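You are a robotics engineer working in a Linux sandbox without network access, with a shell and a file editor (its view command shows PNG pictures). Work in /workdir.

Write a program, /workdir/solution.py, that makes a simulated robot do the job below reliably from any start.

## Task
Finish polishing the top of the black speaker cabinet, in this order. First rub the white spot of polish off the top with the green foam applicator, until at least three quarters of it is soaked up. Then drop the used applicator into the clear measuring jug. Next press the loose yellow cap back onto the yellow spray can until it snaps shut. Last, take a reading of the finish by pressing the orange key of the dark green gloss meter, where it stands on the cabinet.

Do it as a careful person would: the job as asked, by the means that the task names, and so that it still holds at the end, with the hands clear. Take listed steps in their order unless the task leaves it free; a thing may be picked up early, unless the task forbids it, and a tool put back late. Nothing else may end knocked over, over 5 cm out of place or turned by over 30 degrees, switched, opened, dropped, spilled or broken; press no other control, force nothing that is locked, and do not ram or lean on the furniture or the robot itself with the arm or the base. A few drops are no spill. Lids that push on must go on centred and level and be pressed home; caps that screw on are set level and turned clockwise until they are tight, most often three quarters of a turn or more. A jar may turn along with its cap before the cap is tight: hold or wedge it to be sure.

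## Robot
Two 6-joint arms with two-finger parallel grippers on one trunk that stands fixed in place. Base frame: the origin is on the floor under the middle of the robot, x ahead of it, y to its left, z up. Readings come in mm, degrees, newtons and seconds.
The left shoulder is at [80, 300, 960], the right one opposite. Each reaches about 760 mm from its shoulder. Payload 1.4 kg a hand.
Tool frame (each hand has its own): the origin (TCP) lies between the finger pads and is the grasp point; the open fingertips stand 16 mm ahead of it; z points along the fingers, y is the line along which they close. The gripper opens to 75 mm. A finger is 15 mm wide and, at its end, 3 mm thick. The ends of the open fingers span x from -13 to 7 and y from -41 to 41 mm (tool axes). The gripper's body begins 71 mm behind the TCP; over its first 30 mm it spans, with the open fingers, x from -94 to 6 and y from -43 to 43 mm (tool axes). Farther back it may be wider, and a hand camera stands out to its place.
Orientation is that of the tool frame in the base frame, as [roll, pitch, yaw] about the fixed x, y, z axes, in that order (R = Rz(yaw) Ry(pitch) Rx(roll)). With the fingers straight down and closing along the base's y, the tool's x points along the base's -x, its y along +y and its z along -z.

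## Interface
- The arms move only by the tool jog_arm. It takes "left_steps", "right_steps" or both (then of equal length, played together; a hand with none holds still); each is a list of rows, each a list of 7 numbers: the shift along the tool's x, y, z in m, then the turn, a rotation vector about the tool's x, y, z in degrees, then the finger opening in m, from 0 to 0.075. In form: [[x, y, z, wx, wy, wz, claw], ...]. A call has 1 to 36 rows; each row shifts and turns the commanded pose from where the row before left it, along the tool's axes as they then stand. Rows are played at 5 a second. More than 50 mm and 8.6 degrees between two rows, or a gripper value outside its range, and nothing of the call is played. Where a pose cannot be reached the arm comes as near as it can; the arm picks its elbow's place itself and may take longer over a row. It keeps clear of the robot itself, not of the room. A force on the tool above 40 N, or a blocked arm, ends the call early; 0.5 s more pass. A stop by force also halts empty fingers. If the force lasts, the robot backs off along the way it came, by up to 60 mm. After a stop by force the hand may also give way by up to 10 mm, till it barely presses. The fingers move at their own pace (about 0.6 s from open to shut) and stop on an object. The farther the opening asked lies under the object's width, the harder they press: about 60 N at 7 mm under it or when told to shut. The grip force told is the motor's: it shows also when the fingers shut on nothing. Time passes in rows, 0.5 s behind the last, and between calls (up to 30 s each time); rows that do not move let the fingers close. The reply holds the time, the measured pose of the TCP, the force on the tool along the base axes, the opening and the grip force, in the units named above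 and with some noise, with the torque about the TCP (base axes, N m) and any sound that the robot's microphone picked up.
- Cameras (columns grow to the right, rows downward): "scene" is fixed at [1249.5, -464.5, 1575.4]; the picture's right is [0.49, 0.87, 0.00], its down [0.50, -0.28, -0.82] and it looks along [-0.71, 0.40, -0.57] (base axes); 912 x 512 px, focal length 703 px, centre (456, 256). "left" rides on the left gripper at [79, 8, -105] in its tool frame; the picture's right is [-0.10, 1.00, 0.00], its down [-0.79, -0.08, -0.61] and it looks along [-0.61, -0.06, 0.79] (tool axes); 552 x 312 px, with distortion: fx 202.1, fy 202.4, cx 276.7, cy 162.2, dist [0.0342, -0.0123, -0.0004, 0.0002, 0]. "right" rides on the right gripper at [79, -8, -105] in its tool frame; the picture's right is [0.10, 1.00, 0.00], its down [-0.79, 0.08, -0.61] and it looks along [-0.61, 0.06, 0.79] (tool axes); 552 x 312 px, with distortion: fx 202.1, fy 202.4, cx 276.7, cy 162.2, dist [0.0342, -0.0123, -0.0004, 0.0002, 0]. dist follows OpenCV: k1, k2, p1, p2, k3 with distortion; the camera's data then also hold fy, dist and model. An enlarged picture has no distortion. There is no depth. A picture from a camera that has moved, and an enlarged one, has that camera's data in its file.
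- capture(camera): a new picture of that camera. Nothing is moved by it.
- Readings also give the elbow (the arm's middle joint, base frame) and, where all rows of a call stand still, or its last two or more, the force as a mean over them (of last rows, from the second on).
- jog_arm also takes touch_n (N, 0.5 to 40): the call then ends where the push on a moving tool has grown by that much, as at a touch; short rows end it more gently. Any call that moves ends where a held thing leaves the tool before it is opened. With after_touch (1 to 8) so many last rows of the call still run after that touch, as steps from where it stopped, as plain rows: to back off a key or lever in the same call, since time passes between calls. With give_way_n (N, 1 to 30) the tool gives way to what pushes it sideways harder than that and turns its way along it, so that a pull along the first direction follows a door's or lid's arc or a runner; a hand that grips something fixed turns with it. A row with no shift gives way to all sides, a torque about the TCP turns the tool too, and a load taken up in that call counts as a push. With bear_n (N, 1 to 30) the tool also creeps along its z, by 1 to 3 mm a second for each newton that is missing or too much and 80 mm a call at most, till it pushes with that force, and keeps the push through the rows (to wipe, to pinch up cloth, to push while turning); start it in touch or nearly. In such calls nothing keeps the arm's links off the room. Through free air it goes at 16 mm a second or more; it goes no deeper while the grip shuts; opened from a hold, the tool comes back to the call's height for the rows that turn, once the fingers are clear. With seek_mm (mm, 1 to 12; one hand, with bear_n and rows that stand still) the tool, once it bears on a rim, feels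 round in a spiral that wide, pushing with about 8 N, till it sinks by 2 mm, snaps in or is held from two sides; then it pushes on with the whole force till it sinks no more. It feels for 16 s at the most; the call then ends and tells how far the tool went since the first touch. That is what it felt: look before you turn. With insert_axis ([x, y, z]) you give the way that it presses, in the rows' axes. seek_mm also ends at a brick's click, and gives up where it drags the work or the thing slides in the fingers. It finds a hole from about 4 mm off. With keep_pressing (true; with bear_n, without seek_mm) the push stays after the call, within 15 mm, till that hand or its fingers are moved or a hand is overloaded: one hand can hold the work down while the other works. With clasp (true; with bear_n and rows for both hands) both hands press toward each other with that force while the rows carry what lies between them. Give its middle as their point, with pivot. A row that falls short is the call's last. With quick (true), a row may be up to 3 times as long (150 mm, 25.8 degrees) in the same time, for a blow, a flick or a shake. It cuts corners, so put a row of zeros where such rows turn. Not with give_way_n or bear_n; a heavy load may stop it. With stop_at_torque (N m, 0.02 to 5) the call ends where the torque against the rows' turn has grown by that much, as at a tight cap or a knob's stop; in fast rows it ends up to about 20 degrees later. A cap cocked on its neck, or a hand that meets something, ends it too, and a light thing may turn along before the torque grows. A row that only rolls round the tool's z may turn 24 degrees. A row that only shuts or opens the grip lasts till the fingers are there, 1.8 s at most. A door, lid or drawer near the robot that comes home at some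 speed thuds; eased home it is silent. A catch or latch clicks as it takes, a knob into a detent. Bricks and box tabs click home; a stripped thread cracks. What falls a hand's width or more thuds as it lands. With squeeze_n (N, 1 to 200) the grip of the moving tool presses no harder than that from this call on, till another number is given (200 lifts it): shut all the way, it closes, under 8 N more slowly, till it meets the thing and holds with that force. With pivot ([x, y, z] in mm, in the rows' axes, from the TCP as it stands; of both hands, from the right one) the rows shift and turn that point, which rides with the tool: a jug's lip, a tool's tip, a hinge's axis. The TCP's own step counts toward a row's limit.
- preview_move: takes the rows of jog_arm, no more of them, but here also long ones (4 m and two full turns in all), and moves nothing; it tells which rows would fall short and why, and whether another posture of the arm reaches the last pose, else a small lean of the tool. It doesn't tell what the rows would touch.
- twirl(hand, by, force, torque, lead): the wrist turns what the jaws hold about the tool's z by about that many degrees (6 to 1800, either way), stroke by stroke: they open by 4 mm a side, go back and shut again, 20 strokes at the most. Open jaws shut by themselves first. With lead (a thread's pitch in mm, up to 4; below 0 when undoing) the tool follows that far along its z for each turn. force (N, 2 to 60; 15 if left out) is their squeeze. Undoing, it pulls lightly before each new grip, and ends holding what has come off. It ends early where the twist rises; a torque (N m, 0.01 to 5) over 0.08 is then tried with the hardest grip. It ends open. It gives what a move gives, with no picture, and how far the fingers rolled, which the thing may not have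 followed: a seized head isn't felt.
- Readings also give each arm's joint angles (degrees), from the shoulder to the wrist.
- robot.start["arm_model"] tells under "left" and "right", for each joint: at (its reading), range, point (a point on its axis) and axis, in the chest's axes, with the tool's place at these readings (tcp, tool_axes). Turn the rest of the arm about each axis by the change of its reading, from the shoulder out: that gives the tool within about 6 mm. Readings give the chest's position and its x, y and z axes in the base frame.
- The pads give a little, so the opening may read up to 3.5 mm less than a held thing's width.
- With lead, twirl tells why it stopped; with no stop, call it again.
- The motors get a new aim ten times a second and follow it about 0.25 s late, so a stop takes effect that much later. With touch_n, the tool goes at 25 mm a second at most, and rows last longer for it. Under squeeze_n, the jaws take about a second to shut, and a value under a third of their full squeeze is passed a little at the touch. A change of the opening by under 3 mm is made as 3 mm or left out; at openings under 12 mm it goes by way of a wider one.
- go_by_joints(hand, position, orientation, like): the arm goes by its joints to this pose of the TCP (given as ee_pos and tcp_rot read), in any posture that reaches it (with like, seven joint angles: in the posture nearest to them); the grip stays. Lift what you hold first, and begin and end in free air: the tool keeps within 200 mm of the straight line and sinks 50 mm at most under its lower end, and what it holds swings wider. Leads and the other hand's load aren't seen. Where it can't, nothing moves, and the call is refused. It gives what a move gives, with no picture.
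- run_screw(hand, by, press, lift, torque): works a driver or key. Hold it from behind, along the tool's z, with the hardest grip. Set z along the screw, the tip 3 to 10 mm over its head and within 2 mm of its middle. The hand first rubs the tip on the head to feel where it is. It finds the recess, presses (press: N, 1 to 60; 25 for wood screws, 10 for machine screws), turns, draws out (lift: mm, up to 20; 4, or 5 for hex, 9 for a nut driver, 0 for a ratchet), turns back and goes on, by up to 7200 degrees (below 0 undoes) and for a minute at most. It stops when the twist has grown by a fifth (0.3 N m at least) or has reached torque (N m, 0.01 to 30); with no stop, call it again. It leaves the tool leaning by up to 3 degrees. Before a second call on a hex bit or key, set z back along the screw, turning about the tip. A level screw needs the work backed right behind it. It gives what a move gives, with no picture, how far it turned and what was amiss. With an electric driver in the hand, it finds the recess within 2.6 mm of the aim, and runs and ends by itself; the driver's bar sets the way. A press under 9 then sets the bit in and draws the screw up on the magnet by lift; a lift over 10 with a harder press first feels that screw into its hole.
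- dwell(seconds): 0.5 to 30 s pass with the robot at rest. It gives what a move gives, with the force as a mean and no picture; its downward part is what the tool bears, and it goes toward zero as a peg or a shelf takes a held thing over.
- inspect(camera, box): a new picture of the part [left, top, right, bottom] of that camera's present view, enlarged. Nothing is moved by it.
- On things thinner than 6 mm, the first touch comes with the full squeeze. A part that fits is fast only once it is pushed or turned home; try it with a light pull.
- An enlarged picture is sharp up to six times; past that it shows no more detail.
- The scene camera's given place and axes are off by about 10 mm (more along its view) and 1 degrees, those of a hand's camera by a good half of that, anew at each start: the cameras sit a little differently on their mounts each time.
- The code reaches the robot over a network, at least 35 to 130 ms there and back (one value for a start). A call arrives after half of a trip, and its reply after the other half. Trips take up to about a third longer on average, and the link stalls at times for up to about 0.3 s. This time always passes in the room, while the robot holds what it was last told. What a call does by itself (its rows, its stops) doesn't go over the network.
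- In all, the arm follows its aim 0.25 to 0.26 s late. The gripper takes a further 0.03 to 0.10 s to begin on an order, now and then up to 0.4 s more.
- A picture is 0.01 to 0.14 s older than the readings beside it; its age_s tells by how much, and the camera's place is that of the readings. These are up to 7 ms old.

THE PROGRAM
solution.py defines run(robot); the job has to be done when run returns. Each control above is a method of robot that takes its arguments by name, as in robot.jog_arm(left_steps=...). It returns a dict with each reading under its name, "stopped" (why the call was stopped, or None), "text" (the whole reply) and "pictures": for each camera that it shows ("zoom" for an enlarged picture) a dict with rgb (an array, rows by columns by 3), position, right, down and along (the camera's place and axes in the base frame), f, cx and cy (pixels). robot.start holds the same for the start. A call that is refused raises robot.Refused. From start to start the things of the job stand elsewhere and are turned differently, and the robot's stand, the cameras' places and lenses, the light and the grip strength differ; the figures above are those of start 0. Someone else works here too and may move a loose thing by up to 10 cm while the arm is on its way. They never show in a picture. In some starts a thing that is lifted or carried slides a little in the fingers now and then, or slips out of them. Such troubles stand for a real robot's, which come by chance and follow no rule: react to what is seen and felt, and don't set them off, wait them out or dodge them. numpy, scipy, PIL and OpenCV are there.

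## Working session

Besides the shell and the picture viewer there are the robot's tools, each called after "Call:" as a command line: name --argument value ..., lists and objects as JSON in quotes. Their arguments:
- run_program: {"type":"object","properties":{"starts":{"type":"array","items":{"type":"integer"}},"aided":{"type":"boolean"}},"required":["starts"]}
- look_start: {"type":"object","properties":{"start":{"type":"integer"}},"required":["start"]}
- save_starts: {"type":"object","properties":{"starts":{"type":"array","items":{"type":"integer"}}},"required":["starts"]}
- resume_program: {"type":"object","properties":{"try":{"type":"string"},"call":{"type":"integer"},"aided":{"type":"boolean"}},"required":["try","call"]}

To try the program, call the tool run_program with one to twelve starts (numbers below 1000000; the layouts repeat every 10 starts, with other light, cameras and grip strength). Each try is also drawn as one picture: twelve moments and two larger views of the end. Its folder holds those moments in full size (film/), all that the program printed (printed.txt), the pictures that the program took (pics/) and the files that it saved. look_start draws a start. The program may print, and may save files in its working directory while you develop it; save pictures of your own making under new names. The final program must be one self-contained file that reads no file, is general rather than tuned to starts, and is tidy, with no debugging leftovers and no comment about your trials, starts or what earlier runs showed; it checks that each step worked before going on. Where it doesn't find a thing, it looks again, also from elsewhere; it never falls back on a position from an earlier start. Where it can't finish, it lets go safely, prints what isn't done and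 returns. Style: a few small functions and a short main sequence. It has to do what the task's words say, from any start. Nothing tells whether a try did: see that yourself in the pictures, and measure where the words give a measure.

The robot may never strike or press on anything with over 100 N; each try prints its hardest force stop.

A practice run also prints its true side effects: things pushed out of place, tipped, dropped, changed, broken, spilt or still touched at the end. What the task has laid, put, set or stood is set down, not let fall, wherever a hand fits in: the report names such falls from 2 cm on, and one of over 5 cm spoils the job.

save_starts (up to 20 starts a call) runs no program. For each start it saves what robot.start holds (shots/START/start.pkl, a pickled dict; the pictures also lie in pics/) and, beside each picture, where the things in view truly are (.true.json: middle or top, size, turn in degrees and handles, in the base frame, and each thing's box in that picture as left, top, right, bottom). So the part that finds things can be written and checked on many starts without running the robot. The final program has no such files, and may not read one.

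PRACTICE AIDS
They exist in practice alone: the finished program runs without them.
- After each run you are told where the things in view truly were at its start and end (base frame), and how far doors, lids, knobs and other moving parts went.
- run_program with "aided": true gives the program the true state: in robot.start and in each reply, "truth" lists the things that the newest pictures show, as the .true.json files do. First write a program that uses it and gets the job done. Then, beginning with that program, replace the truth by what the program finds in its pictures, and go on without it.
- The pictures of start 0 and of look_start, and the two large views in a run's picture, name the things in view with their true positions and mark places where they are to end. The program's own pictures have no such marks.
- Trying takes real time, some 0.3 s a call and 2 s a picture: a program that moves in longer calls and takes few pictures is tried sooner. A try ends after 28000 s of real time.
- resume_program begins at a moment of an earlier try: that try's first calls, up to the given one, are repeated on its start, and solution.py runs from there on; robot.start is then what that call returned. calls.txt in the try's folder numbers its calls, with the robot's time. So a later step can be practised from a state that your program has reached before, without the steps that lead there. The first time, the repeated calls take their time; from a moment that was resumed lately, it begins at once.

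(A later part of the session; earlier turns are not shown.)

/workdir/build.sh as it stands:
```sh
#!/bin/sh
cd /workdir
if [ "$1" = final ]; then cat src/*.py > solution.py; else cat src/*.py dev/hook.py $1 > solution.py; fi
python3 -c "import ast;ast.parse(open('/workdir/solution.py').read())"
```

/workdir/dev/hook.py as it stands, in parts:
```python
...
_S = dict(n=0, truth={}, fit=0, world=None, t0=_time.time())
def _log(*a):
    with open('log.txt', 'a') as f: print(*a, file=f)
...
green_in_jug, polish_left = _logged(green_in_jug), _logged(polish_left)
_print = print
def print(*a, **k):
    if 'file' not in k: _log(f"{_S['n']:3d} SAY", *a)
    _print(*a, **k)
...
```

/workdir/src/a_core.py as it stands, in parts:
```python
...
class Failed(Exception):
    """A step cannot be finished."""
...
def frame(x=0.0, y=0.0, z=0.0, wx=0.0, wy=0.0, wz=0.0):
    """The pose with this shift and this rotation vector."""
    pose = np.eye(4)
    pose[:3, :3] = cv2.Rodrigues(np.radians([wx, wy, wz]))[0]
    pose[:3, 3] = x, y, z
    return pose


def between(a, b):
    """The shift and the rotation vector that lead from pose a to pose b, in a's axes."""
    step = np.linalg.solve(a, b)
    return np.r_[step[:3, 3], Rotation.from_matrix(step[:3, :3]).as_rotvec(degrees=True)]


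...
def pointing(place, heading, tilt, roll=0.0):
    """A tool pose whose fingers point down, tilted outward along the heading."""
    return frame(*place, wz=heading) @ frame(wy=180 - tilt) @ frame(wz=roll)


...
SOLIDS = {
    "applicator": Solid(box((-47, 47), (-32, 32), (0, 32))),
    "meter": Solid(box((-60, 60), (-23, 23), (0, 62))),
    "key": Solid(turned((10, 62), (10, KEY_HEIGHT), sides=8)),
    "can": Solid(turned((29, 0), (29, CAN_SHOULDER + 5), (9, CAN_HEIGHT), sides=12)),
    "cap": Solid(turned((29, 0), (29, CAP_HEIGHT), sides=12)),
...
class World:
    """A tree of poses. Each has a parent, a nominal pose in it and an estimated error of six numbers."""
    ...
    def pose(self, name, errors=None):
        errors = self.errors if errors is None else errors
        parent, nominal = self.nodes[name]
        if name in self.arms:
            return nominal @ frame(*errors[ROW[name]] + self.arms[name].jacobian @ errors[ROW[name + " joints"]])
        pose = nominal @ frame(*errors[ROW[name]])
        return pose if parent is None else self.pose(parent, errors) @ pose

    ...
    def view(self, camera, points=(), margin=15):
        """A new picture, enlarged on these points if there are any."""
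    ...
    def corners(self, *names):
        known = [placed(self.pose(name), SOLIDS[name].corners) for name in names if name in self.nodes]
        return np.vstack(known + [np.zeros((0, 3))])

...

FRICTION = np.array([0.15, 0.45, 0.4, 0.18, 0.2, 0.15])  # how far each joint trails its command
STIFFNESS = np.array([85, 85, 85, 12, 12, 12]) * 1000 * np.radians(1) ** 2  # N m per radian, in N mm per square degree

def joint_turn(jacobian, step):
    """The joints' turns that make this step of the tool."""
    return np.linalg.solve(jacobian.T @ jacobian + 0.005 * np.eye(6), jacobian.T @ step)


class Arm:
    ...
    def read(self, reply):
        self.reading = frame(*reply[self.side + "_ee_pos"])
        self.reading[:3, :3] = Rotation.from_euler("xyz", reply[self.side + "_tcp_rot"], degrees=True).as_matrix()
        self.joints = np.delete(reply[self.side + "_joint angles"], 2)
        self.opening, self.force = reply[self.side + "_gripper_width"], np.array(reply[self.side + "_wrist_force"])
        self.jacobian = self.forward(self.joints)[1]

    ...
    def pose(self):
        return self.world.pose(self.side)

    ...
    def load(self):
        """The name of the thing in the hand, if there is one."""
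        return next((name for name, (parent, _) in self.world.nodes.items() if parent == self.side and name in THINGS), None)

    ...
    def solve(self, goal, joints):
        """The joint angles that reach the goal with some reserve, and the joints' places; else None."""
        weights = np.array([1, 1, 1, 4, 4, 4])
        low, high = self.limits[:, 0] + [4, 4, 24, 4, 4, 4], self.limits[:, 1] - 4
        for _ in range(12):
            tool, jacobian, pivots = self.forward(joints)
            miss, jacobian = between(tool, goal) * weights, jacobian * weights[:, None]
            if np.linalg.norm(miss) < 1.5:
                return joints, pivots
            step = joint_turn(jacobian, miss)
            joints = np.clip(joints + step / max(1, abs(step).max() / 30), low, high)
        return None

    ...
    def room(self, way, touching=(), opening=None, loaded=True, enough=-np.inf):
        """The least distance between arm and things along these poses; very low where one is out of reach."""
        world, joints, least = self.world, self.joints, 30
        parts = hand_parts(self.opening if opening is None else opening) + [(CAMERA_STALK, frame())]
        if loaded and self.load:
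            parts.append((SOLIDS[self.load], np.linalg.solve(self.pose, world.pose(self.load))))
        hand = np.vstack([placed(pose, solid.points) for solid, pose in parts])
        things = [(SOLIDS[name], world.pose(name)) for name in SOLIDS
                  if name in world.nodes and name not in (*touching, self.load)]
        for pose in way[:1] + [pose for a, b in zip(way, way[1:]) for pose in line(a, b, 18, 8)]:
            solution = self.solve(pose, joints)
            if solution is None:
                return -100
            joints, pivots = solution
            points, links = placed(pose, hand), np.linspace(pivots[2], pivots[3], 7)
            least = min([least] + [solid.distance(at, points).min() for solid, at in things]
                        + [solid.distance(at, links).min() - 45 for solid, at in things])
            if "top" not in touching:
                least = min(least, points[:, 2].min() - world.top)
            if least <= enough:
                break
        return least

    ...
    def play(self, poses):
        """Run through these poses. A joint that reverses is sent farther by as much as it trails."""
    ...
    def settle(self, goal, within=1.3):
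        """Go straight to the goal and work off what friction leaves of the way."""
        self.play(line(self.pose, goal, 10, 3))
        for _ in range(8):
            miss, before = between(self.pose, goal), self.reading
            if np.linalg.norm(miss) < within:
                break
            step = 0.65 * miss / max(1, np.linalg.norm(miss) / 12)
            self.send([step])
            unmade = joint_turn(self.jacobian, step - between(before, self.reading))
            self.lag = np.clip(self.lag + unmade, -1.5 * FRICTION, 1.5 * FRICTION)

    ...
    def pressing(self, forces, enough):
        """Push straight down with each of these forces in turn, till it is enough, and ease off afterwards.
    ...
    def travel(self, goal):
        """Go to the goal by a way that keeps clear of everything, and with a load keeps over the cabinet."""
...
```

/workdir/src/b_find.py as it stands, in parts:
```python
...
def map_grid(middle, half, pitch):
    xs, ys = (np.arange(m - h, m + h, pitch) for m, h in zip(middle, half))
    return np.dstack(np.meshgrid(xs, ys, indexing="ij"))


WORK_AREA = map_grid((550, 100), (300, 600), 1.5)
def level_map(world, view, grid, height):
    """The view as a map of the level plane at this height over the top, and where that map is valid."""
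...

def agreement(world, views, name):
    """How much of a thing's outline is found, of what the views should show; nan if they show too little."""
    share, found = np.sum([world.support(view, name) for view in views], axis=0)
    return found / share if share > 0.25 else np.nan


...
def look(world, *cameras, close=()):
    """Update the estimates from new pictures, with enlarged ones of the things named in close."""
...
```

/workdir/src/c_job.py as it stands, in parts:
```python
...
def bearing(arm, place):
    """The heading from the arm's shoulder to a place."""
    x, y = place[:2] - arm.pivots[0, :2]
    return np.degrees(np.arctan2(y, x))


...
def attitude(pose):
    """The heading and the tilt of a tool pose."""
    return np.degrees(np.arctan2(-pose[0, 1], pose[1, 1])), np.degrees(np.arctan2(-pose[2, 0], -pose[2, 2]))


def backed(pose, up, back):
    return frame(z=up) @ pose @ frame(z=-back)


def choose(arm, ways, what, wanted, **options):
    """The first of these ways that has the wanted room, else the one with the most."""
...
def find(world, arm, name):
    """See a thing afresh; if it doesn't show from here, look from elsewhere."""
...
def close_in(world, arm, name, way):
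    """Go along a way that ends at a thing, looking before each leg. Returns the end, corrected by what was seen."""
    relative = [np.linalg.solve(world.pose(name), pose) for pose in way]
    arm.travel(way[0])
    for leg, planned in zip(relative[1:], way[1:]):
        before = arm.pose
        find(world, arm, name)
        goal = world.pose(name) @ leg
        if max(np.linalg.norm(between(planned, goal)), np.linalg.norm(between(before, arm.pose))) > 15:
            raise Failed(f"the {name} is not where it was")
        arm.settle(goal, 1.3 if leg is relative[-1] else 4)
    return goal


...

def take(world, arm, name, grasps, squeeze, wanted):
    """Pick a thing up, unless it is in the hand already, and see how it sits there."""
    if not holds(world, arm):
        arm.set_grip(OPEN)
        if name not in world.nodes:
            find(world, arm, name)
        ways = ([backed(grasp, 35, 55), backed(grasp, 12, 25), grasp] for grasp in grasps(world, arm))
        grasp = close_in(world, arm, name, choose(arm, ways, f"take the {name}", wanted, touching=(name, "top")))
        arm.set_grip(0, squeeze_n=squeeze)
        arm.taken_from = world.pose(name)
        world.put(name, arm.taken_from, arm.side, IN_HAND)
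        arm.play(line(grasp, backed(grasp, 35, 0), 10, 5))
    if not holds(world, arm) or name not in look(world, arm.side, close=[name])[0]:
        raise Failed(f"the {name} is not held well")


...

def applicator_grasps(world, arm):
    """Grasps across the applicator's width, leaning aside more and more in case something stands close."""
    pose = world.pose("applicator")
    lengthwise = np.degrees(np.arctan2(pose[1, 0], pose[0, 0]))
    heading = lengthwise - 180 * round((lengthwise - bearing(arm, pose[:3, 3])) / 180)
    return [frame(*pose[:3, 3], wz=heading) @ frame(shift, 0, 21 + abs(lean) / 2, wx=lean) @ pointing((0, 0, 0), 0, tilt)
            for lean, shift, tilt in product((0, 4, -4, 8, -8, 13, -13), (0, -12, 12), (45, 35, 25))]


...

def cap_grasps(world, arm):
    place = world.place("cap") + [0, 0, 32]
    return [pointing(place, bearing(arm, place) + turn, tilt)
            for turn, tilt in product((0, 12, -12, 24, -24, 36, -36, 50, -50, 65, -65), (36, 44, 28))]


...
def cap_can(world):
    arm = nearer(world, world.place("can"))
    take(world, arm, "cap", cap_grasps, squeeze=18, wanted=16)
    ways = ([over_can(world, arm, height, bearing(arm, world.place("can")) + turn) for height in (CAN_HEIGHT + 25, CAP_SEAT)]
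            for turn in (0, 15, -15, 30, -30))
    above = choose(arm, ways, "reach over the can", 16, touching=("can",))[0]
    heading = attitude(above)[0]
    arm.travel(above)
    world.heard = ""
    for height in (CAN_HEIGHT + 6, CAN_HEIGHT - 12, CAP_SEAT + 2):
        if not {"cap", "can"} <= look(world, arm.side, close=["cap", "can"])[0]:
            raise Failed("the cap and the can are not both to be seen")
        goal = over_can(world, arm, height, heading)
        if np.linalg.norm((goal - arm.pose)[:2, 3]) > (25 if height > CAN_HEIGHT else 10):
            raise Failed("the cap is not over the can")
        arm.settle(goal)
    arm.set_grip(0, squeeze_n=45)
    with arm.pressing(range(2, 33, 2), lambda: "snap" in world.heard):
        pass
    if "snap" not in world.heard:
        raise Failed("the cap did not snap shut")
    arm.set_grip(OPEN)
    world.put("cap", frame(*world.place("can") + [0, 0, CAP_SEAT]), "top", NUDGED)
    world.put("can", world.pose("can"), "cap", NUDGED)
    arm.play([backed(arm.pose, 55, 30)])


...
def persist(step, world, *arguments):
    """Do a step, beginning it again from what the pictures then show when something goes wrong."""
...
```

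Call:
run_program --starts '[3,13,6]' --aided true

```text
start 3: the program ran to its end; ended at 533 s after 506 calls; force stops 0; side effects: none; picture: runs/016_start3/film.png
truly, at the start (base frame, mm): green foam applicator middle [590.0, 120.0, 767.0]; measuring jug middle [590.0, 265.0, 823.0], turned 90.0 degrees; furniture polish can middle [511.0, -203.0, 847.0], turned -103.0 degrees; orange meter key middle [623.0, -130.0, 816.0], slid to -0.0 (shut 0.0, open 3.0); masking disc middle [593.0, 378.0, 747.0], turned 127.0 degrees; masking disc middle [592.0, 171.0, 747.0], turned 90.0 degrees; gloss meter middle [590.0, -130.0, 781.0], turned 90.0 degrees; lid middle [650.0, -240.0, 776.0], turned 90.0 degrees; masked speaker cabinet middle [592.0, 255.0, 584.0], turned 90.0 degrees; masking disc middle [593.0, 584.0, 747.0], turned 164.0 degrees
truly, at the end (base frame, mm): green foam applicator middle [590.0, 120.0, 767.0]; measuring jug middle [590.0, 265.0, 823.0], turned 90.0 degrees; furniture polish can middle [511.0, -203.0, 847.0], turned -103.0 degrees; orange meter key middle [623.0, -130.0, 816.0], slid to -0.0 (shut 0.0, open 3.0); masking disc middle [593.0, 378.0, 747.0], turned 127.0 degrees; lid middle [650.0, -240.0, 776.0], turned 90.0 degrees; gloss meter middle [590.0, -130.0, 781.0], turned 90.0 degrees; masking disc middle [592.0, 171.0, 747.0], turned 90.0 degrees; masked speaker cabinet middle [592.0, 255.0, 584.0], turned 90.0 degrees; masking disc middle [593.0, 584.0, 747.0], turned 164.0 degrees
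truly, parts that move: orange meter key slides from 0 (shut) to 3 (open) mm: -0 at the start, -0 to -0 on the way, -0 at the end

start 13: the program ran to its end; ended at 622 s after 592 calls; force stops 0; side effects: none; picture: runs/016_start13/film.png
truly, at the start (base frame, mm): green foam applicator middle [590.0, 120.0, 767.0]; measuring jug middle [590.0, 265.0, 823.0], turned 90.0 degrees; furniture polish can middle [511.0, -203.0, 847.0], turned -103.0 degrees; orange meter key middle [623.0, -130.0, 816.0], slid to -0.0 (shut 0.0, open 3.0); masking disc middle [593.0, 378.0, 747.0], turned 127.0 degrees; masking disc middle [592.0, 171.0, 747.0], turned 90.0 degrees; gloss meter middle [590.0, -130.0, 781.0], turned 90.0 degrees; lid middle [650.0, -240.0, 776.0], turned 90.0 degrees; masked speaker cabinet middle [592.0, 255.0, 584.0], turned 90.0 degrees; masking disc middle [593.0, 584.0, 747.0], turned 164.0 degrees
truly, at the end (base frame, mm): green foam applicator middle [590.0, 120.0, 767.0]; measuring jug middle [590.0, 265.0, 823.0], turned 90.0 degrees; furniture polish can middle [511.0, -203.0, 847.0], turned -103.0 degrees; orange meter key middle [623.0, -130.0, 816.0], slid to -0.0 (shut 0.0, open 3.0); masking disc middle [593.0, 378.0, 747.0], turned 127.0 degrees; lid middle [650.0, -240.0, 776.0], turned 90.0 degrees; gloss meter middle [590.0, -130.0, 781.0], turned 90.0 degrees; masking disc middle [592.0, 171.0, 747.0], turned 90.0 degrees; masked speaker cabinet middle [592.0, 255.0, 584.0], turned 90.0 degrees; masking disc middle [593.0, 584.0, 747.0], turned 164.0 degrees
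truly, parts that move: orange meter key slides from 0 (shut) to 3 (open) mm: -0 at the start, -0 to -0 on the way, -0 at the end

start 6: the program ran to its end; ended at 9 s after 6 calls; force stops 1, the hardest at 40 N; side effects: none; picture: runs/016_start6/film.png
truly, at the start (base frame, mm): green foam applicator middle [490.0, 120.0, 767.0]; measuring jug middle [490.0, 265.0, 823.0], turned 90.0 degrees; furniture polish can middle [409.0, -261.0, 847.0], turned -86.0 degrees; orange meter key middle [523.0, -130.0, 816.0], slid to -0.0 (shut 0.0, open 3.0); lid middle [550.0, -240.0, 776.0], turned 90.0 degrees; gloss meter middle [490.0, -130.0, 781.0], turned 90.0 degrees; masking disc middle [493.0, 378.0, 747.0], turned 127.0 degrees; masking disc middle [492.0, 171.0, 747.0], turned 90.0 degrees; masked speaker cabinet middle [492.0, 255.0, 584.0], turned 90.0 degrees; masking disc middle [493.0, 584.0, 747.0], turned 164.0 degrees
truly, at the end (base frame, mm): green foam applicator middle [490.0, 120.0, 767.0]; measuring jug middle [490.0, 265.0, 823.0], turned 90.0 degrees; furniture polish can middle [409.0, -261.0, 847.0], turned -86.0 degrees; orange meter key middle [523.0, -130.0, 816.0], slid to -0.0 (shut 0.0, open 3.0); lid middle [550.0, -240.0, 776.0], turned 90.0 degrees; gloss meter middle [490.0, -130.0, 781.0], turned 90.0 degrees; masking disc middle [493.0, 378.0, 747.0], turned 127.0 degrees; masking disc middle [492.0, 171.0, 747.0], turned 90.0 degrees; masked speaker cabinet middle [492.0, 255.0, 584.0], turned 90.0 degrees; masking disc middle [493.0, 584.0, 747.0], turned 164.0 degrees
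truly, parts that move: orange meter key slides from 0 (shut) to 3 (open) mm: -0 at the start, -0 to -0 on the way, -0 at the end
line 546, in send
    raise Failed(f"the {self.side} arm was stopped ({reply['stopped']})")
<run_path>.Failed: the right arm was stopped (stopped in row 1 (right hand): the force on the tool passed its limit at 40 N (the readings are from after the stop); the commanded pose is now the measured one)
```

```bash
cd /workdir && cat > dev/t_settle.py <<'P'
import pickle,glob,sys,numpy as np
D={}
for f in glob.glob(f'runs/{sys.argv[1]}_*/settle.pkl'):
    for k,v in pickle.load(open(f,'rb')).items(): D.setdefault(k,[]).extend(v)
for k,v in D.items():
    n=lambda a:np.linalg.norm(a,axis=-1)
    print(k,'first %.1f  steps %.1f  final mean %.1f max %.1f  third %.1f lowest %.1f'%(np.mean([n(t[0]) for t in v]),np.mean([len(t)-1 for t in v]),np.mean([n(t[-1]) for t in v]),max(n(t[-1]) for t in v),np.mean([n(t[min(3,len(t)-1)]) for t in v]),min(t[:,2].min() for t in v)))
P
python3 dev/t_settle.py 016
```

```text
(28, (0.01, 0.65, 0)) first 7.2  steps 6.0  final mean 2.1 max 6.8  third 2.5 lowest -14.8
(28, (2, 0.8, 0)) first 6.9  steps 4.1  final mean 1.1 max 2.8  third 1.8 lowest -12.2
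(28, (2, 0.8, 0.6)) first 6.3  steps 5.2  final mean 1.9 max 5.2  third 2.3 lowest -10.1
(28, (1, 0.8, 0.6)) first 9.5  steps 4.5  final mean 1.8 max 6.6  third 2.2 lowest -14.2
(28, (1, 0.8, 1)) first 9.0  steps 5.1  final mean 3.0 max 12.1  third 3.5 lowest -17.6
(36, (0.01, 0.65, 0)) first 5.3  steps 5.1  final mean 1.2 max 3.7  third 2.7 lowest -8.8
(36, (2, 0.8, 0)) first 6.6  steps 5.0  final mean 1.2 max 3.4  third 1.6 lowest -10.4
(36, (2, 0.8, 0.6)) first 6.8  steps 4.5  final mean 1.1 max 2.0  third 2.3 lowest -11.9
(36, (1, 0.8, 0.6)) first 4.9  steps 4.4  final mean 1.1 max 1.4  third 2.2 lowest -8.3
(36, (1, 0.8, 1)) first 7.6  steps 5.0  final mean 1.8 max 4.8  third 3.5 lowest -12.5
(48, (0.01, 0.65, 0)) first 2.5  steps 2.1  final mean 1.0 max 1.2  third 1.3 lowest -4.3
(48, (2, 0.8, 0)) first 2.5  steps 2.8  final mean 0.9 max 1.2  third 1.2 lowest -2.8
(48, (2, 0.8, 0.6)) first 3.3  steps 2.5  final mean 1.2 max 3.0  third 1.3 lowest -6.8
(48, (1, 0.8, 0.6)) first 2.8  steps 2.4  final mean 0.8 max 1.2  third 1.4 lowest -5.5
(48, (1, 0.8, 1)) first 3.0  steps 2.2  final mean 0.9 max 1.2  third 1.3 lowest -4.8
(80, (0.01, 0.65, 0)) first 3.6  steps 2.2  final mean 1.0 max 1.3  third 1.2 lowest -5.0
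(80, (2, 0.8, 0)) first 3.5  steps 3.6  final mean 1.0 max 1.2  third 1.8 lowest -6.3
(80, (2, 0.8, 0.6)) first 2.4  steps 3.4  final mean 1.0 max 1.2  third 1.5 lowest -4.0
(80, (1, 0.8, 0.6)) first 2.6  steps 3.8  final mean 1.1 max 1.7  third 1.5 lowest -4.5
(80, (1, 0.8, 1)) first 3.3  steps 2.8  final mean 0.8 max 1.2  third 1.2 lowest -4.4
```

```bash
cd /workdir && python3 - <<'P'
p='src/a_core.py'; s=open(p).read()
def rep(a,b):
    global s
    assert s.count(a)==1,a
    s=s.replace(a,b)
rep('''def joint_turn(jacobian, step):
    """The joints' turns that make this step of the tool."""
    return np.linalg.solve(jacobian.T @ jacobian + 0.005 * np.eye(6), jacobian.T @ step)
''','''def joint_turn(jacobian, step, damping=0.005):
    """The joints' turns that make this step of the tool. Damping shortens the parts that need large turns."""
    weighted = jacobian.T * LEVER ** 2
    return np.linalg.solve(weighted @ jacobian + damping * np.eye(6), weighted @ step)
''')
rep('''FRICTION = np''','''LEVER = np.array([1, 1, 1, 4, 4, 4])  # a degree counts as much as 4 mm
FRICTION = np''')
rep('''        weights = np.array([1, 1, 1, 4, 4, 4])
        low, high = self.limits[:, 0] + [4, 4, 24, 4, 4, 4]''','''        low, high = self.limits[:, 0] + [4, 4, 18, 4, 4, 4]''')
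rep('''            miss, jacobian = between(tool, goal) * weights, jacobian * weights[:, None]
            if np.linalg.norm(miss) < 1.5:''','''            miss = between(tool, goal)
            if np.linalg.norm(miss * LEVER) < 1.5:''')
rep('''            step = 0.65 * miss / max(1, np.linalg.norm(miss) / 12)
''','''            step = 0.8 * self.jacobian @ joint_turn(self.jacobian, miss, 3) / max(1, np.linalg.norm(miss) / 12)
''')
rep('''        """The least distance between arm and things along these poses; very low where one is out of reach."""''',
'''        """The least distance between arm and things along these poses. A stretched elbow counts as little room."""''')
rep('''            least = min([least] + [solid''','''            least = min([least, joints[2] - 22] + [solid''')
open(p,'w').write(s)

p='src/c_job.py'; s=open(p).read()
rep('''    for leg, planned in zip(relative[1:], way[1:]):
        before = arm.pose
        find(world, arm, name)
        goal = world.pose(name) @ leg
        if max(np.linalg.norm(between(planned, goal)), np.linalg.norm(between(before, arm.pose))) > 15:
            raise Failed(f"the {name} is not where it was")
        arm.settle(goal, 1.3 if leg is relative[-1] else 4)
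    return goal
''','''    for here, there in zip(relative, relative[1:]):
        find(world, arm, name)
        if np.linalg.norm(between(arm.pose, world.pose(name) @ here)) > 20:
            raise Failed(f"the {name} is not where it was")
        goal = world.pose(name) @ there
        arm.settle(goal, 2)
    return goal
''')
rep('''def take(world, arm, name, grasps, squeeze, wanted):''','''def take(world, arm, name, approaches, squeeze, wanted):''')
rep('''        ways = ([backed(grasp, 35, 55), backed(grasp, 12, 25), grasp] for grasp in grasps(world, arm))
        grasp = close_in(world, arm, name, choose(arm, ways, f"take the {name}", wanted, touching=(name, "top")))
''','''        way = choose(arm, approaches(world, arm), f"take the {name}", wanted, touching=(name, "top"))
        grasp = close_in(world, arm, name, way)
''')
rep('''def applicator_grasps(world, arm):
    """Grasps across the applicator's width, leaning aside more and more in case something stands close."""''','''def ways_to_applicator(world, arm):
    """Ways to a grasp across its width, leaning aside more and more in case something stands close."""''')
rep('''    return [frame(*pose[:3, 3], wz=heading) @ frame(shift, 0, 21 + abs(lean) / 2, wx=lean) @ pointing((0, 0, 0), 0, tilt)
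            for lean, shift, tilt in product((0, 4, -4, 8, -8, 13, -13), (0, -12, 12), (45, 35, 25))]
''','''    for lean, shift, tilt in product((0, 4, -4, 8, -8, 13, -13), (0, -12, 12), (45, 35, 25)):
        leaning = frame(*pose[:3, 3], wz=heading) @ frame(shift, 0, 21 + abs(lean) / 2, wx=lean)
        grasp = leaning @ pointing((0, 0, 0), 0, tilt)
        yield [backed(grasp, 35, 55), backed(grasp, 12, 25), grasp]
''')
s=s.replace('applicator_grasps','ways_to_applicator')
rep('''def cap_grasps(world, arm):
    place = world.place("cap") + [0, 0, 32]
    return [pointing(place, bearing(arm, place) + turn, tilt)
            for turn, tilt in product((0, 12, -12, 24, -24, 36, -36, 50, -50, 65, -65), (36, 44, 28))]
''','''def ways_to_cap(world, arm):
    """Ways straight down to a grasp, turned aside more and more, as the can may stand close."""
    place = world.place("cap") + [0, 0, 33]
    for turn, tilt in product(sorted(range(-66, 67, 3), key=abs), (36, 44, 32, 28, 24, 20)):
        grasp = pointing(place, bearing(arm, place) + turn, tilt)
        yield [backed(grasp, 80, 0), backed(grasp, 42, 0), grasp]
''')
s=s.replace('cap_grasps','ways_to_cap')
rep('''    with arm.pressing(range(2, 33, 2), lambda: "snap" in world.heard):
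        pass
''','''    with suppress(Failed), arm.pressing(range(2, 33, 2), lambda: "snap" in world.heard):
        pass
''')
open(p,'w').write(s)

p='dev/hook.py'; s=open(p).read()
rep('''_print = print''','''_white0 = white_on_top
def white_on_top(world, views, grid, witnesses):
    w = _white0(world, views, grid, witnesses)
    if grid is not WORK_AREA:
        maps = [np.where(v[..., None], r, (1, 0, 0)) for r, v in (level_map(world, view, grid, 0.5) for view in views)]
        _pk.dump((maps, w, grid, _S.get('spot')), open(f"polish_{_S['n']:03d}.pkl", 'wb'))
    return w
_spot0 = locate_spot
def locate_spot(world, views):
    r = _S['spot'] = _spot0(world, views)
    if r is not None:
        _log(f"{_S['n']:3d} SPOT", r.mean(axis=0), np.ptp(r, axis=0), len(r) * 2.25); white_on_top(world, views, map_grid(r.mean(axis=0), (36, 36), 1.5), 1)
    return r
_print = print''')
open(p,'w').write(s)
P
cat > dev/p_fade.py <<'P'

def _run0(robot):
    world = World(robot); spot = persist(survey, world)
    arm = world.arms['left']
    take(world, arm, "applicator", ways_to_applicator, squeeze=9, wanted=7)
    heading, tilt = attitude(arm.pose)
    offset = np.linalg.solve(frame(*arm.pose[:3, 3], wz=heading), world.pose("applicator"))[:3, 3]
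    oval = np.array([(24 * np.sin(a), 12 * np.cos(a), 0) for a in np.linspace(0, 2 * np.pi, 13)])
    ways = ([frame(*spot.mean(axis=0), world.top, wz=heading + turn) @ pointing(size * point - offset, 0, tilt) for point in oval]
            for size, turn in product((1, 0.6), (0, 15, -15, 30, -30, 50, -50)))
    way = choose(arm, ways, "rub the spot", 8, touching=("top",))
    for loops in (0, 1, 1, 1, 1, 2, 2):
        arm.travel(backed(way[0], 35, 0))
        arm.settle(way[0], 4)
        with arm.pressing((2, 3.5, 4.5), lambda: arm.pose[2, 3] < world.top + 20):
            sunk = frame(z=arm.pose[2, 3] - way[0][2, 3])
            if loops: arm.play([sunk @ pose for pose in way[1:]] * loops)
        arm.play([backed(way[0], 50, 0), backed(way[0], 70, 35)])
        polish_left(world, spot)
P
./build.sh dev/p_fade.py
cat > dev/polish.py <<'P'
import sys,glob,pickle,cv2,numpy as np
rows=[]
for d in sorted(glob.glob(f'/workdir/runs/{sys.argv[1]}_*')):
    cols=[]
    for f in sorted(glob.glob(d+'/polish_*.pkl')):
        maps,w,grid,spot=pickle.load(open(f,'rb'))
        cols.append(np.vstack([m[:48,:48] for m in maps[:3]]+[np.dstack([np.nan_to_num(w)[:48,:48]]*3)]))
    if cols: rows.append(np.hstack(cols+[np.ones((192,4,3))]))
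im=(np.hstack(rows).clip(0,1)*255).astype(np.uint8); k=min(3,1800/im.shape[1])
cv2.imwrite('/workdir/dev/a.png',cv2.resize(im,None,fx=k,fy=k)[...,::-1])
P
```

```text
(no output)
```

Call:
run_program --starts '[13,0]' --aided true

```text
start 13: the program ran to its end; ended at 126 s after 120 calls; force stops 0; side effects: sponge g is still touched; picture: runs/017_start13/film.png
truly, at the start (base frame, mm): green foam applicator middle [590.0, 120.0, 767.0]; measuring jug middle [590.0, 265.0, 823.0], turned 90.0 degrees; furniture polish can middle [511.0, -203.0, 847.0], turned -103.0 degrees; orange meter key middle [623.0, -130.0, 816.0], slid to -0.0 (shut 0.0, open 3.0); masking disc middle [593.0, 378.0, 747.0], turned 127.0 degrees; masking disc middle [592.0, 171.0, 747.0], turned 90.0 degrees; gloss meter middle [590.0, -130.0, 781.0], turned 90.0 degrees; lid middle [650.0, -240.0, 776.0], turned 90.0 degrees; masked speaker cabinet middle [592.0, 255.0, 584.0], turned 90.0 degrees; masking disc middle [593.0, 584.0, 747.0], turned 164.0 degrees
truly, at the end (base frame, mm): green foam applicator middle [569.0, -3.0, 849.0]; measuring jug middle [590.0, 265.0, 823.0], turned 90.0 degrees; furniture polish can middle [511.0, -203.0, 847.0], turned -103.0 degrees; orange meter key middle [623.0, -130.0, 816.0], slid to -0.0 (shut 0.0, open 3.0); gloss meter middle [590.0, -130.0, 781.0], turned 90.0 degrees; masking disc middle [593.0, 171.0, 747.0], turned 90.0 degrees; lid middle [650.0, -240.0, 776.0], turned 90.0 degrees; masked speaker cabinet middle [592.0, 255.0, 583.0], turned 90.0 degrees; masking disc middle [593.0, 378.0, 747.0], turned 127.0 degrees
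truly, parts that move: orange meter key slides from 0 (shut) to 3 (open) mm: -0 at the start, -0 to -0 on the way, -0 at the end

start 0: the program ran to its end; ended at 131 s after 121 calls; force stops 0; side effects: sponge g is still touched; picture: runs/017_start0/film.png
truly, at the start (base frame, mm): green foam applicator middle [546.0, 131.0, 767.0]; measuring jug middle [540.0, 265.0, 823.0], turned 90.0 degrees; furniture polish can middle [498.0, -219.0, 847.0], turned -78.0 degrees; orange meter key middle [573.0, -130.0, 816.0], slid to -0.0 (shut 0.0, open 3.0); masking disc middle [543.0, 378.0, 747.0], turned 127.0 degrees; masking disc middle [542.0, 171.0, 747.0], turned 90.0 degrees; lid middle [600.0, -240.0, 776.0], turned 90.0 degrees; gloss meter middle [540.0, -130.0, 781.0], turned 90.0 degrees; masked speaker cabinet middle [542.0, 255.0, 584.0], turned 90.0 degrees; masking disc middle [543.0, 584.0, 747.0], turned 164.0 degrees
truly, at the end (base frame, mm): green foam applicator middle [520.0, -5.0, 845.0]; measuring jug middle [540.0, 265.0, 823.0], turned 90.0 degrees; furniture polish can middle [498.0, -219.0, 847.0], turned -78.0 degrees; orange meter key middle [573.0, -130.0, 816.0], slid to -0.0 (shut 0.0, open 3.0); gloss meter middle [540.0, -130.0, 781.0], turned 90.0 degrees; masking disc middle [543.0, 171.0, 747.0], turned 90.0 degrees; lid middle [600.0, -240.0, 776.0], turned 90.0 degrees; masked speaker cabinet middle [542.0, 255.0, 583.0], turned 90.0 degrees; masking disc middle [543.0, 378.0, 747.0], turned 127.0 degrees
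truly, parts that move: orange meter key slides from 0 (shut) to 3 (open) mm: -0 at the start, -0 to -0 on the way, -0 at the end
```

```bash
cd /workdir && grep -h "CHECK\|SPOT\|Error" runs/017*/log.txt | tr '\n' ';'; python3 dev/polish.py 017
```

```text
 13 SPOT [537.5 -21.9] [39.  40.5] 1266.75; 42 CHECK polish_left 0.89; 55 CHECK polish_left 0.41; 67 CHECK polish_left 0.0; 80 CHECK polish_left 0.0; 93 CHECK polish_left 0.0;107 CHECK polish_left 0.0;120 CHECK polish_left 0.0; 13 SPOT [591.  -26.5] [40.5 43.5] 1417.5; 51 CHECK polish_left 0.53; 63 CHECK polish_left 0.6; 74 CHECK polish_left 0.29; 86 CHECK polish_left 0.12; 97 CHECK polish_left 0.1;108 CHECK polish_left 0.14;119 CHECK polish_left 0.11;
```

View /workdir/dev/a.png

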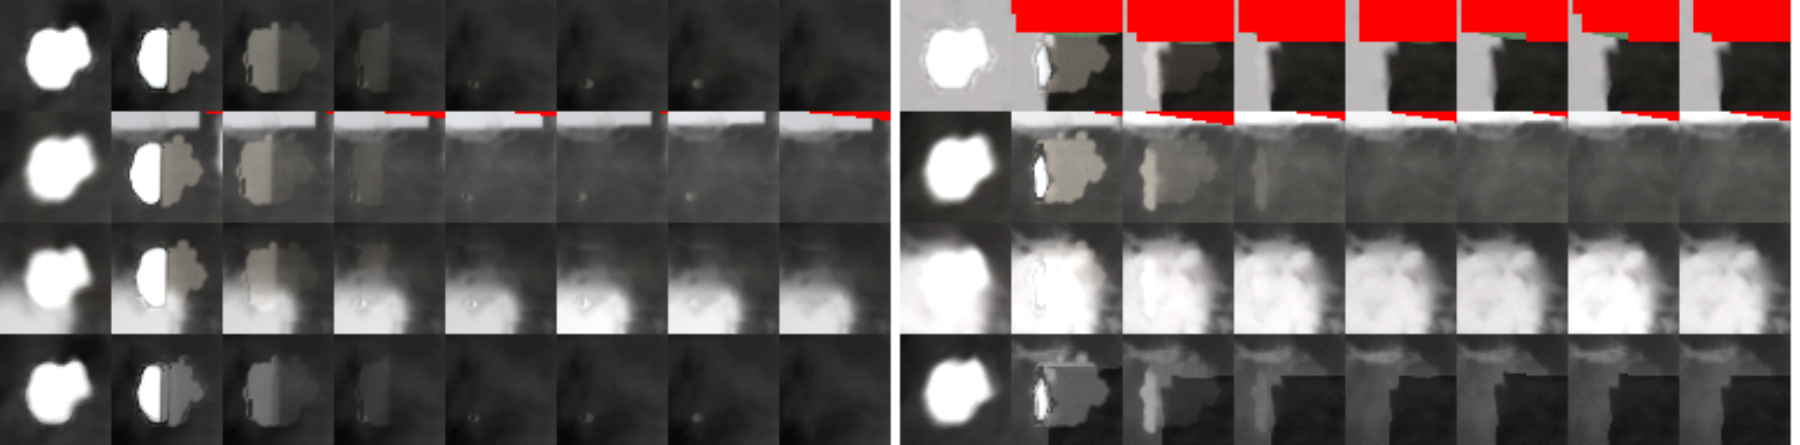

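```bash
cd /workdir && python3 - <<'P'
import glob,pickle,numpy as np
for d in sorted(glob.glob('runs/017_*')):
    for f in sorted(glob.glob(d+'/polish_*.pkl')):
        maps,w,grid,spot=pickle.load(open(f,'rb'))
        away=np.linalg.norm(grid[:,:,None]-spot,axis=-1).min(axis=-1); out=[]
        for m in maps:
            valid=~((m[...,0]==1)&(m[...,1]==0)); white=m.min(axis=2)
            top=np.percentile(white[(away>4)&(away<9)],40)
            out.append('v%.2f top%.2f left%.3f'%(valid[away<9].mean(),top,(white[away<1.5]-top).clip(0,1-top).mean()/(1-top)))
        print(f[-7:-4],out)
P
```

```text
013 ['v1.00 top0.18 left0.913', 'v1.00 top0.22 left0.938', 'v1.00 top0.20 left0.909']
042 ['v1.00 top0.14 left0.595', 'v1.00 top0.24 left0.495', 'v1.00 top0.21 left0.645']
055 ['v1.00 top0.14 left0.218', 'v1.00 top0.26 left0.168', 'v1.00 top0.20 left0.351']
067 ['v1.00 top0.14 left0.069', 'v1.00 top0.25 left0.050', 'v1.00 top0.20 left0.293']
080 ['v1.00 top0.14 left0.035', 'v1.00 top0.27 left0.036', 'v1.00 top0.19 left0.266']
093 ['v1.00 top0.14 left0.034', 'v1.00 top0.25 left0.032', 'v1.00 top0.22 left0.319']
107 ['v1.00 top0.14 left0.032', 'v1.00 top0.28 left0.036', 'v1.00 top0.22 left0.307']
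120 ['v1.00 top0.14 left0.035', 'v1.00 top0.25 left0.033', 'v1.00 top0.20 left0.276']
013 ['v1.00 top0.73 left0.800', 'v1.00 top0.18 left0.894', 'v1.00 top0.46 left0.921']
051 ['v0.81 top0.09 left0.363', 'v1.00 top0.27 left0.433', 'v1.00 top0.50 left0.818']
063 ['v0.70 top0.07 left0.213', 'v1.00 top0.30 left0.173', 'v1.00 top0.48 left0.709']
074 ['v0.71 top0.09 left0.133', 'v1.00 top0.31 left0.059', 'v1.00 top0.45 left0.673']
086 ['v0.70 top0.07 left0.190', 'v1.00 top0.28 left0.041', 'v1.00 top0.43 left0.602']
097 ['v0.77 top0.09 left0.162', 'v1.00 top0.30 left0.044', 'v1.00 top0.42 left0.582']
108 ['v0.76 top0.09 left0.182', 'v1.00 top0.28 left0.040', 'v1.00 top0.48 left0.714']
119 ['v0.72 top0.09 left0.163', 'v1.00 top0.29 left0.044', 'v1.00 top0.44 left0.626']
```

```bash
cd /workdir && python3 - <<'P'
p='src/b_find.py'; s=open(p).read()
def rep(a,b):
    global s
    assert s.count(a)==1,a
    s=s.replace(a,b)
a=s.index('def white_on_top'); b=s.index('def agreement')
s=s[:a]+'''def whiteness(world, view, grid):
    """How white the top is at these places; nan where the view doesn't show it."""
    rgb, valid = level_map(world, view, grid, 0.5)
    return np.where(valid, rgb.min(axis=2), np.nan)


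def locate_spot(world, views):
    """The places that the white spot covers, or None. Unlike glare, it is white in every view that shows it."""
    maps = np.array([whiteness(world, view, WORK_AREA) for view in views])
    white = np.where(np.isfinite(maps).sum(axis=0) > 1, np.fmin.reduce(maps), 0.4)
    among = cv2.convexHull(world.corners(*SOLIDS)[:, :2].astype(np.float32))
    labels, _ = ndimage.label(ndimage.binary_opening(white > 0.55, iterations=2))
    best, most = None, 0.3
    for label in np.flatnonzero(abs(np.bincount(labels.ravel()) * 1.5 ** 2 - 2000) < 1650):
        spot = labels == label
        away = ndimage.distance_transform_edt(~spot)
        contrast = np.median(white[spot]) - np.percentile(white[(away > 3) & (away < 7)], 85)
        outside = -cv2.pointPolygonTest(among, WORK_AREA[spot].mean(axis=0).tolist(), True)
        if contrast > most and outside < 60 and np.ptp(WORK_AREA[spot], axis=0).max() < 80:
            best, most = WORK_AREA[spot], contrast
    return best


def polish_left(world, spot):
    """How much whiter the spot is than the top around it, from 0 to 1, in the view with the least glare on it."""
    grid = map_grid(spot.mean(axis=0), (45, 45), 1.5)
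    away = np.linalg.norm(grid[:, :, None] - spot, axis=-1).min(axis=-1)
    least = 1
    for camera in ("scene", *world.arms):
        white = whiteness(world, world.view(camera, np.c_[spot, np.full(len(spot), world.top)], 30), grid)
        top = np.percentile(white[(away > 4) & (away < 9)], 40)
        if top < 0.5 and np.isfinite(white[away < 9]).all():
            least = min(least, (white[away < 1.5].clip(top, 1).mean() - top) / (1 - top))
    return least


'''+s[b:]
open(p,'w').write(s)
p='src/c_job.py'; s=open(p).read()
rep('''    arm.play([backed(way[0], 50, 0), backed(way[0], 70, 35)])
    look(world, arm.side)
    if polish_left(world, spot) > 0.1:
        raise Failed("too much polish is left")
''','''    arm.play([backed(way[0], 50, 0)])
    for up, back in ((70, 35), (50, 70), (80, 70)):
        arm.travel(backed(way[0], up, back))
        look(world, arm.side)
        if polish_left(world, spot) < 0.08:
            return
    raise Failed("too much polish is left")
''')
rep('(24 * np.sin(a), 12 * np.cos(a), 0)','(22 * np.sin(a), 17 * np.cos(a), 0)')
open(p,'w').write(s)
p='dev/hook.py'; s=open(p).read()
a=s.index('_white0 = '); b=s.index('_print = print')
s=s[:a]+'''_spot0 = locate_spot
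def locate_spot(world, views):
    r = _spot0(world, views)
    if r is not None: _log(f"{_S['n']:3d} SPOT", r.mean(axis=0), np.ptp(r, axis=0), len(r) * 2.25)
    return r
'''+s[b:]
open(p,'w').write(s)
P
./build.sh
cat > dev/sum.sh <<'P'
#!/bin/sh
cd /workdir; for d in runs/$1_*; do echo ${d#runs/*_} $(grep -h "CHECK\|real time\|SPOT" $d/log.txt | tr '\n' ' ' | sed 's/[0-9]* CHECK //g; s/polish_left/pol/g; s/green_in_jug/jug/g; s/ [0-9]* SPOT//') '|' $(awk '$1>13 && $2=="LOOK"' $d/log.txt | grep -o "^ *[0-9]* \|\(app\|met\|key\|can\|cap\)\* [0-9.na]*" | tr '\n' ' ' | grep -o "[0-9]* *[a-z]*\* [0-9.na]*" | tr '\n' ';') '|' $(grep -o "^ *[0-9]* .*heard: [a-z ,]*" $d/log.txt | sed 's/ t=.*heard://' | tr '\n' ';'); done
P
chmod +x dev/sum.sh
```

```text
(no output)
```

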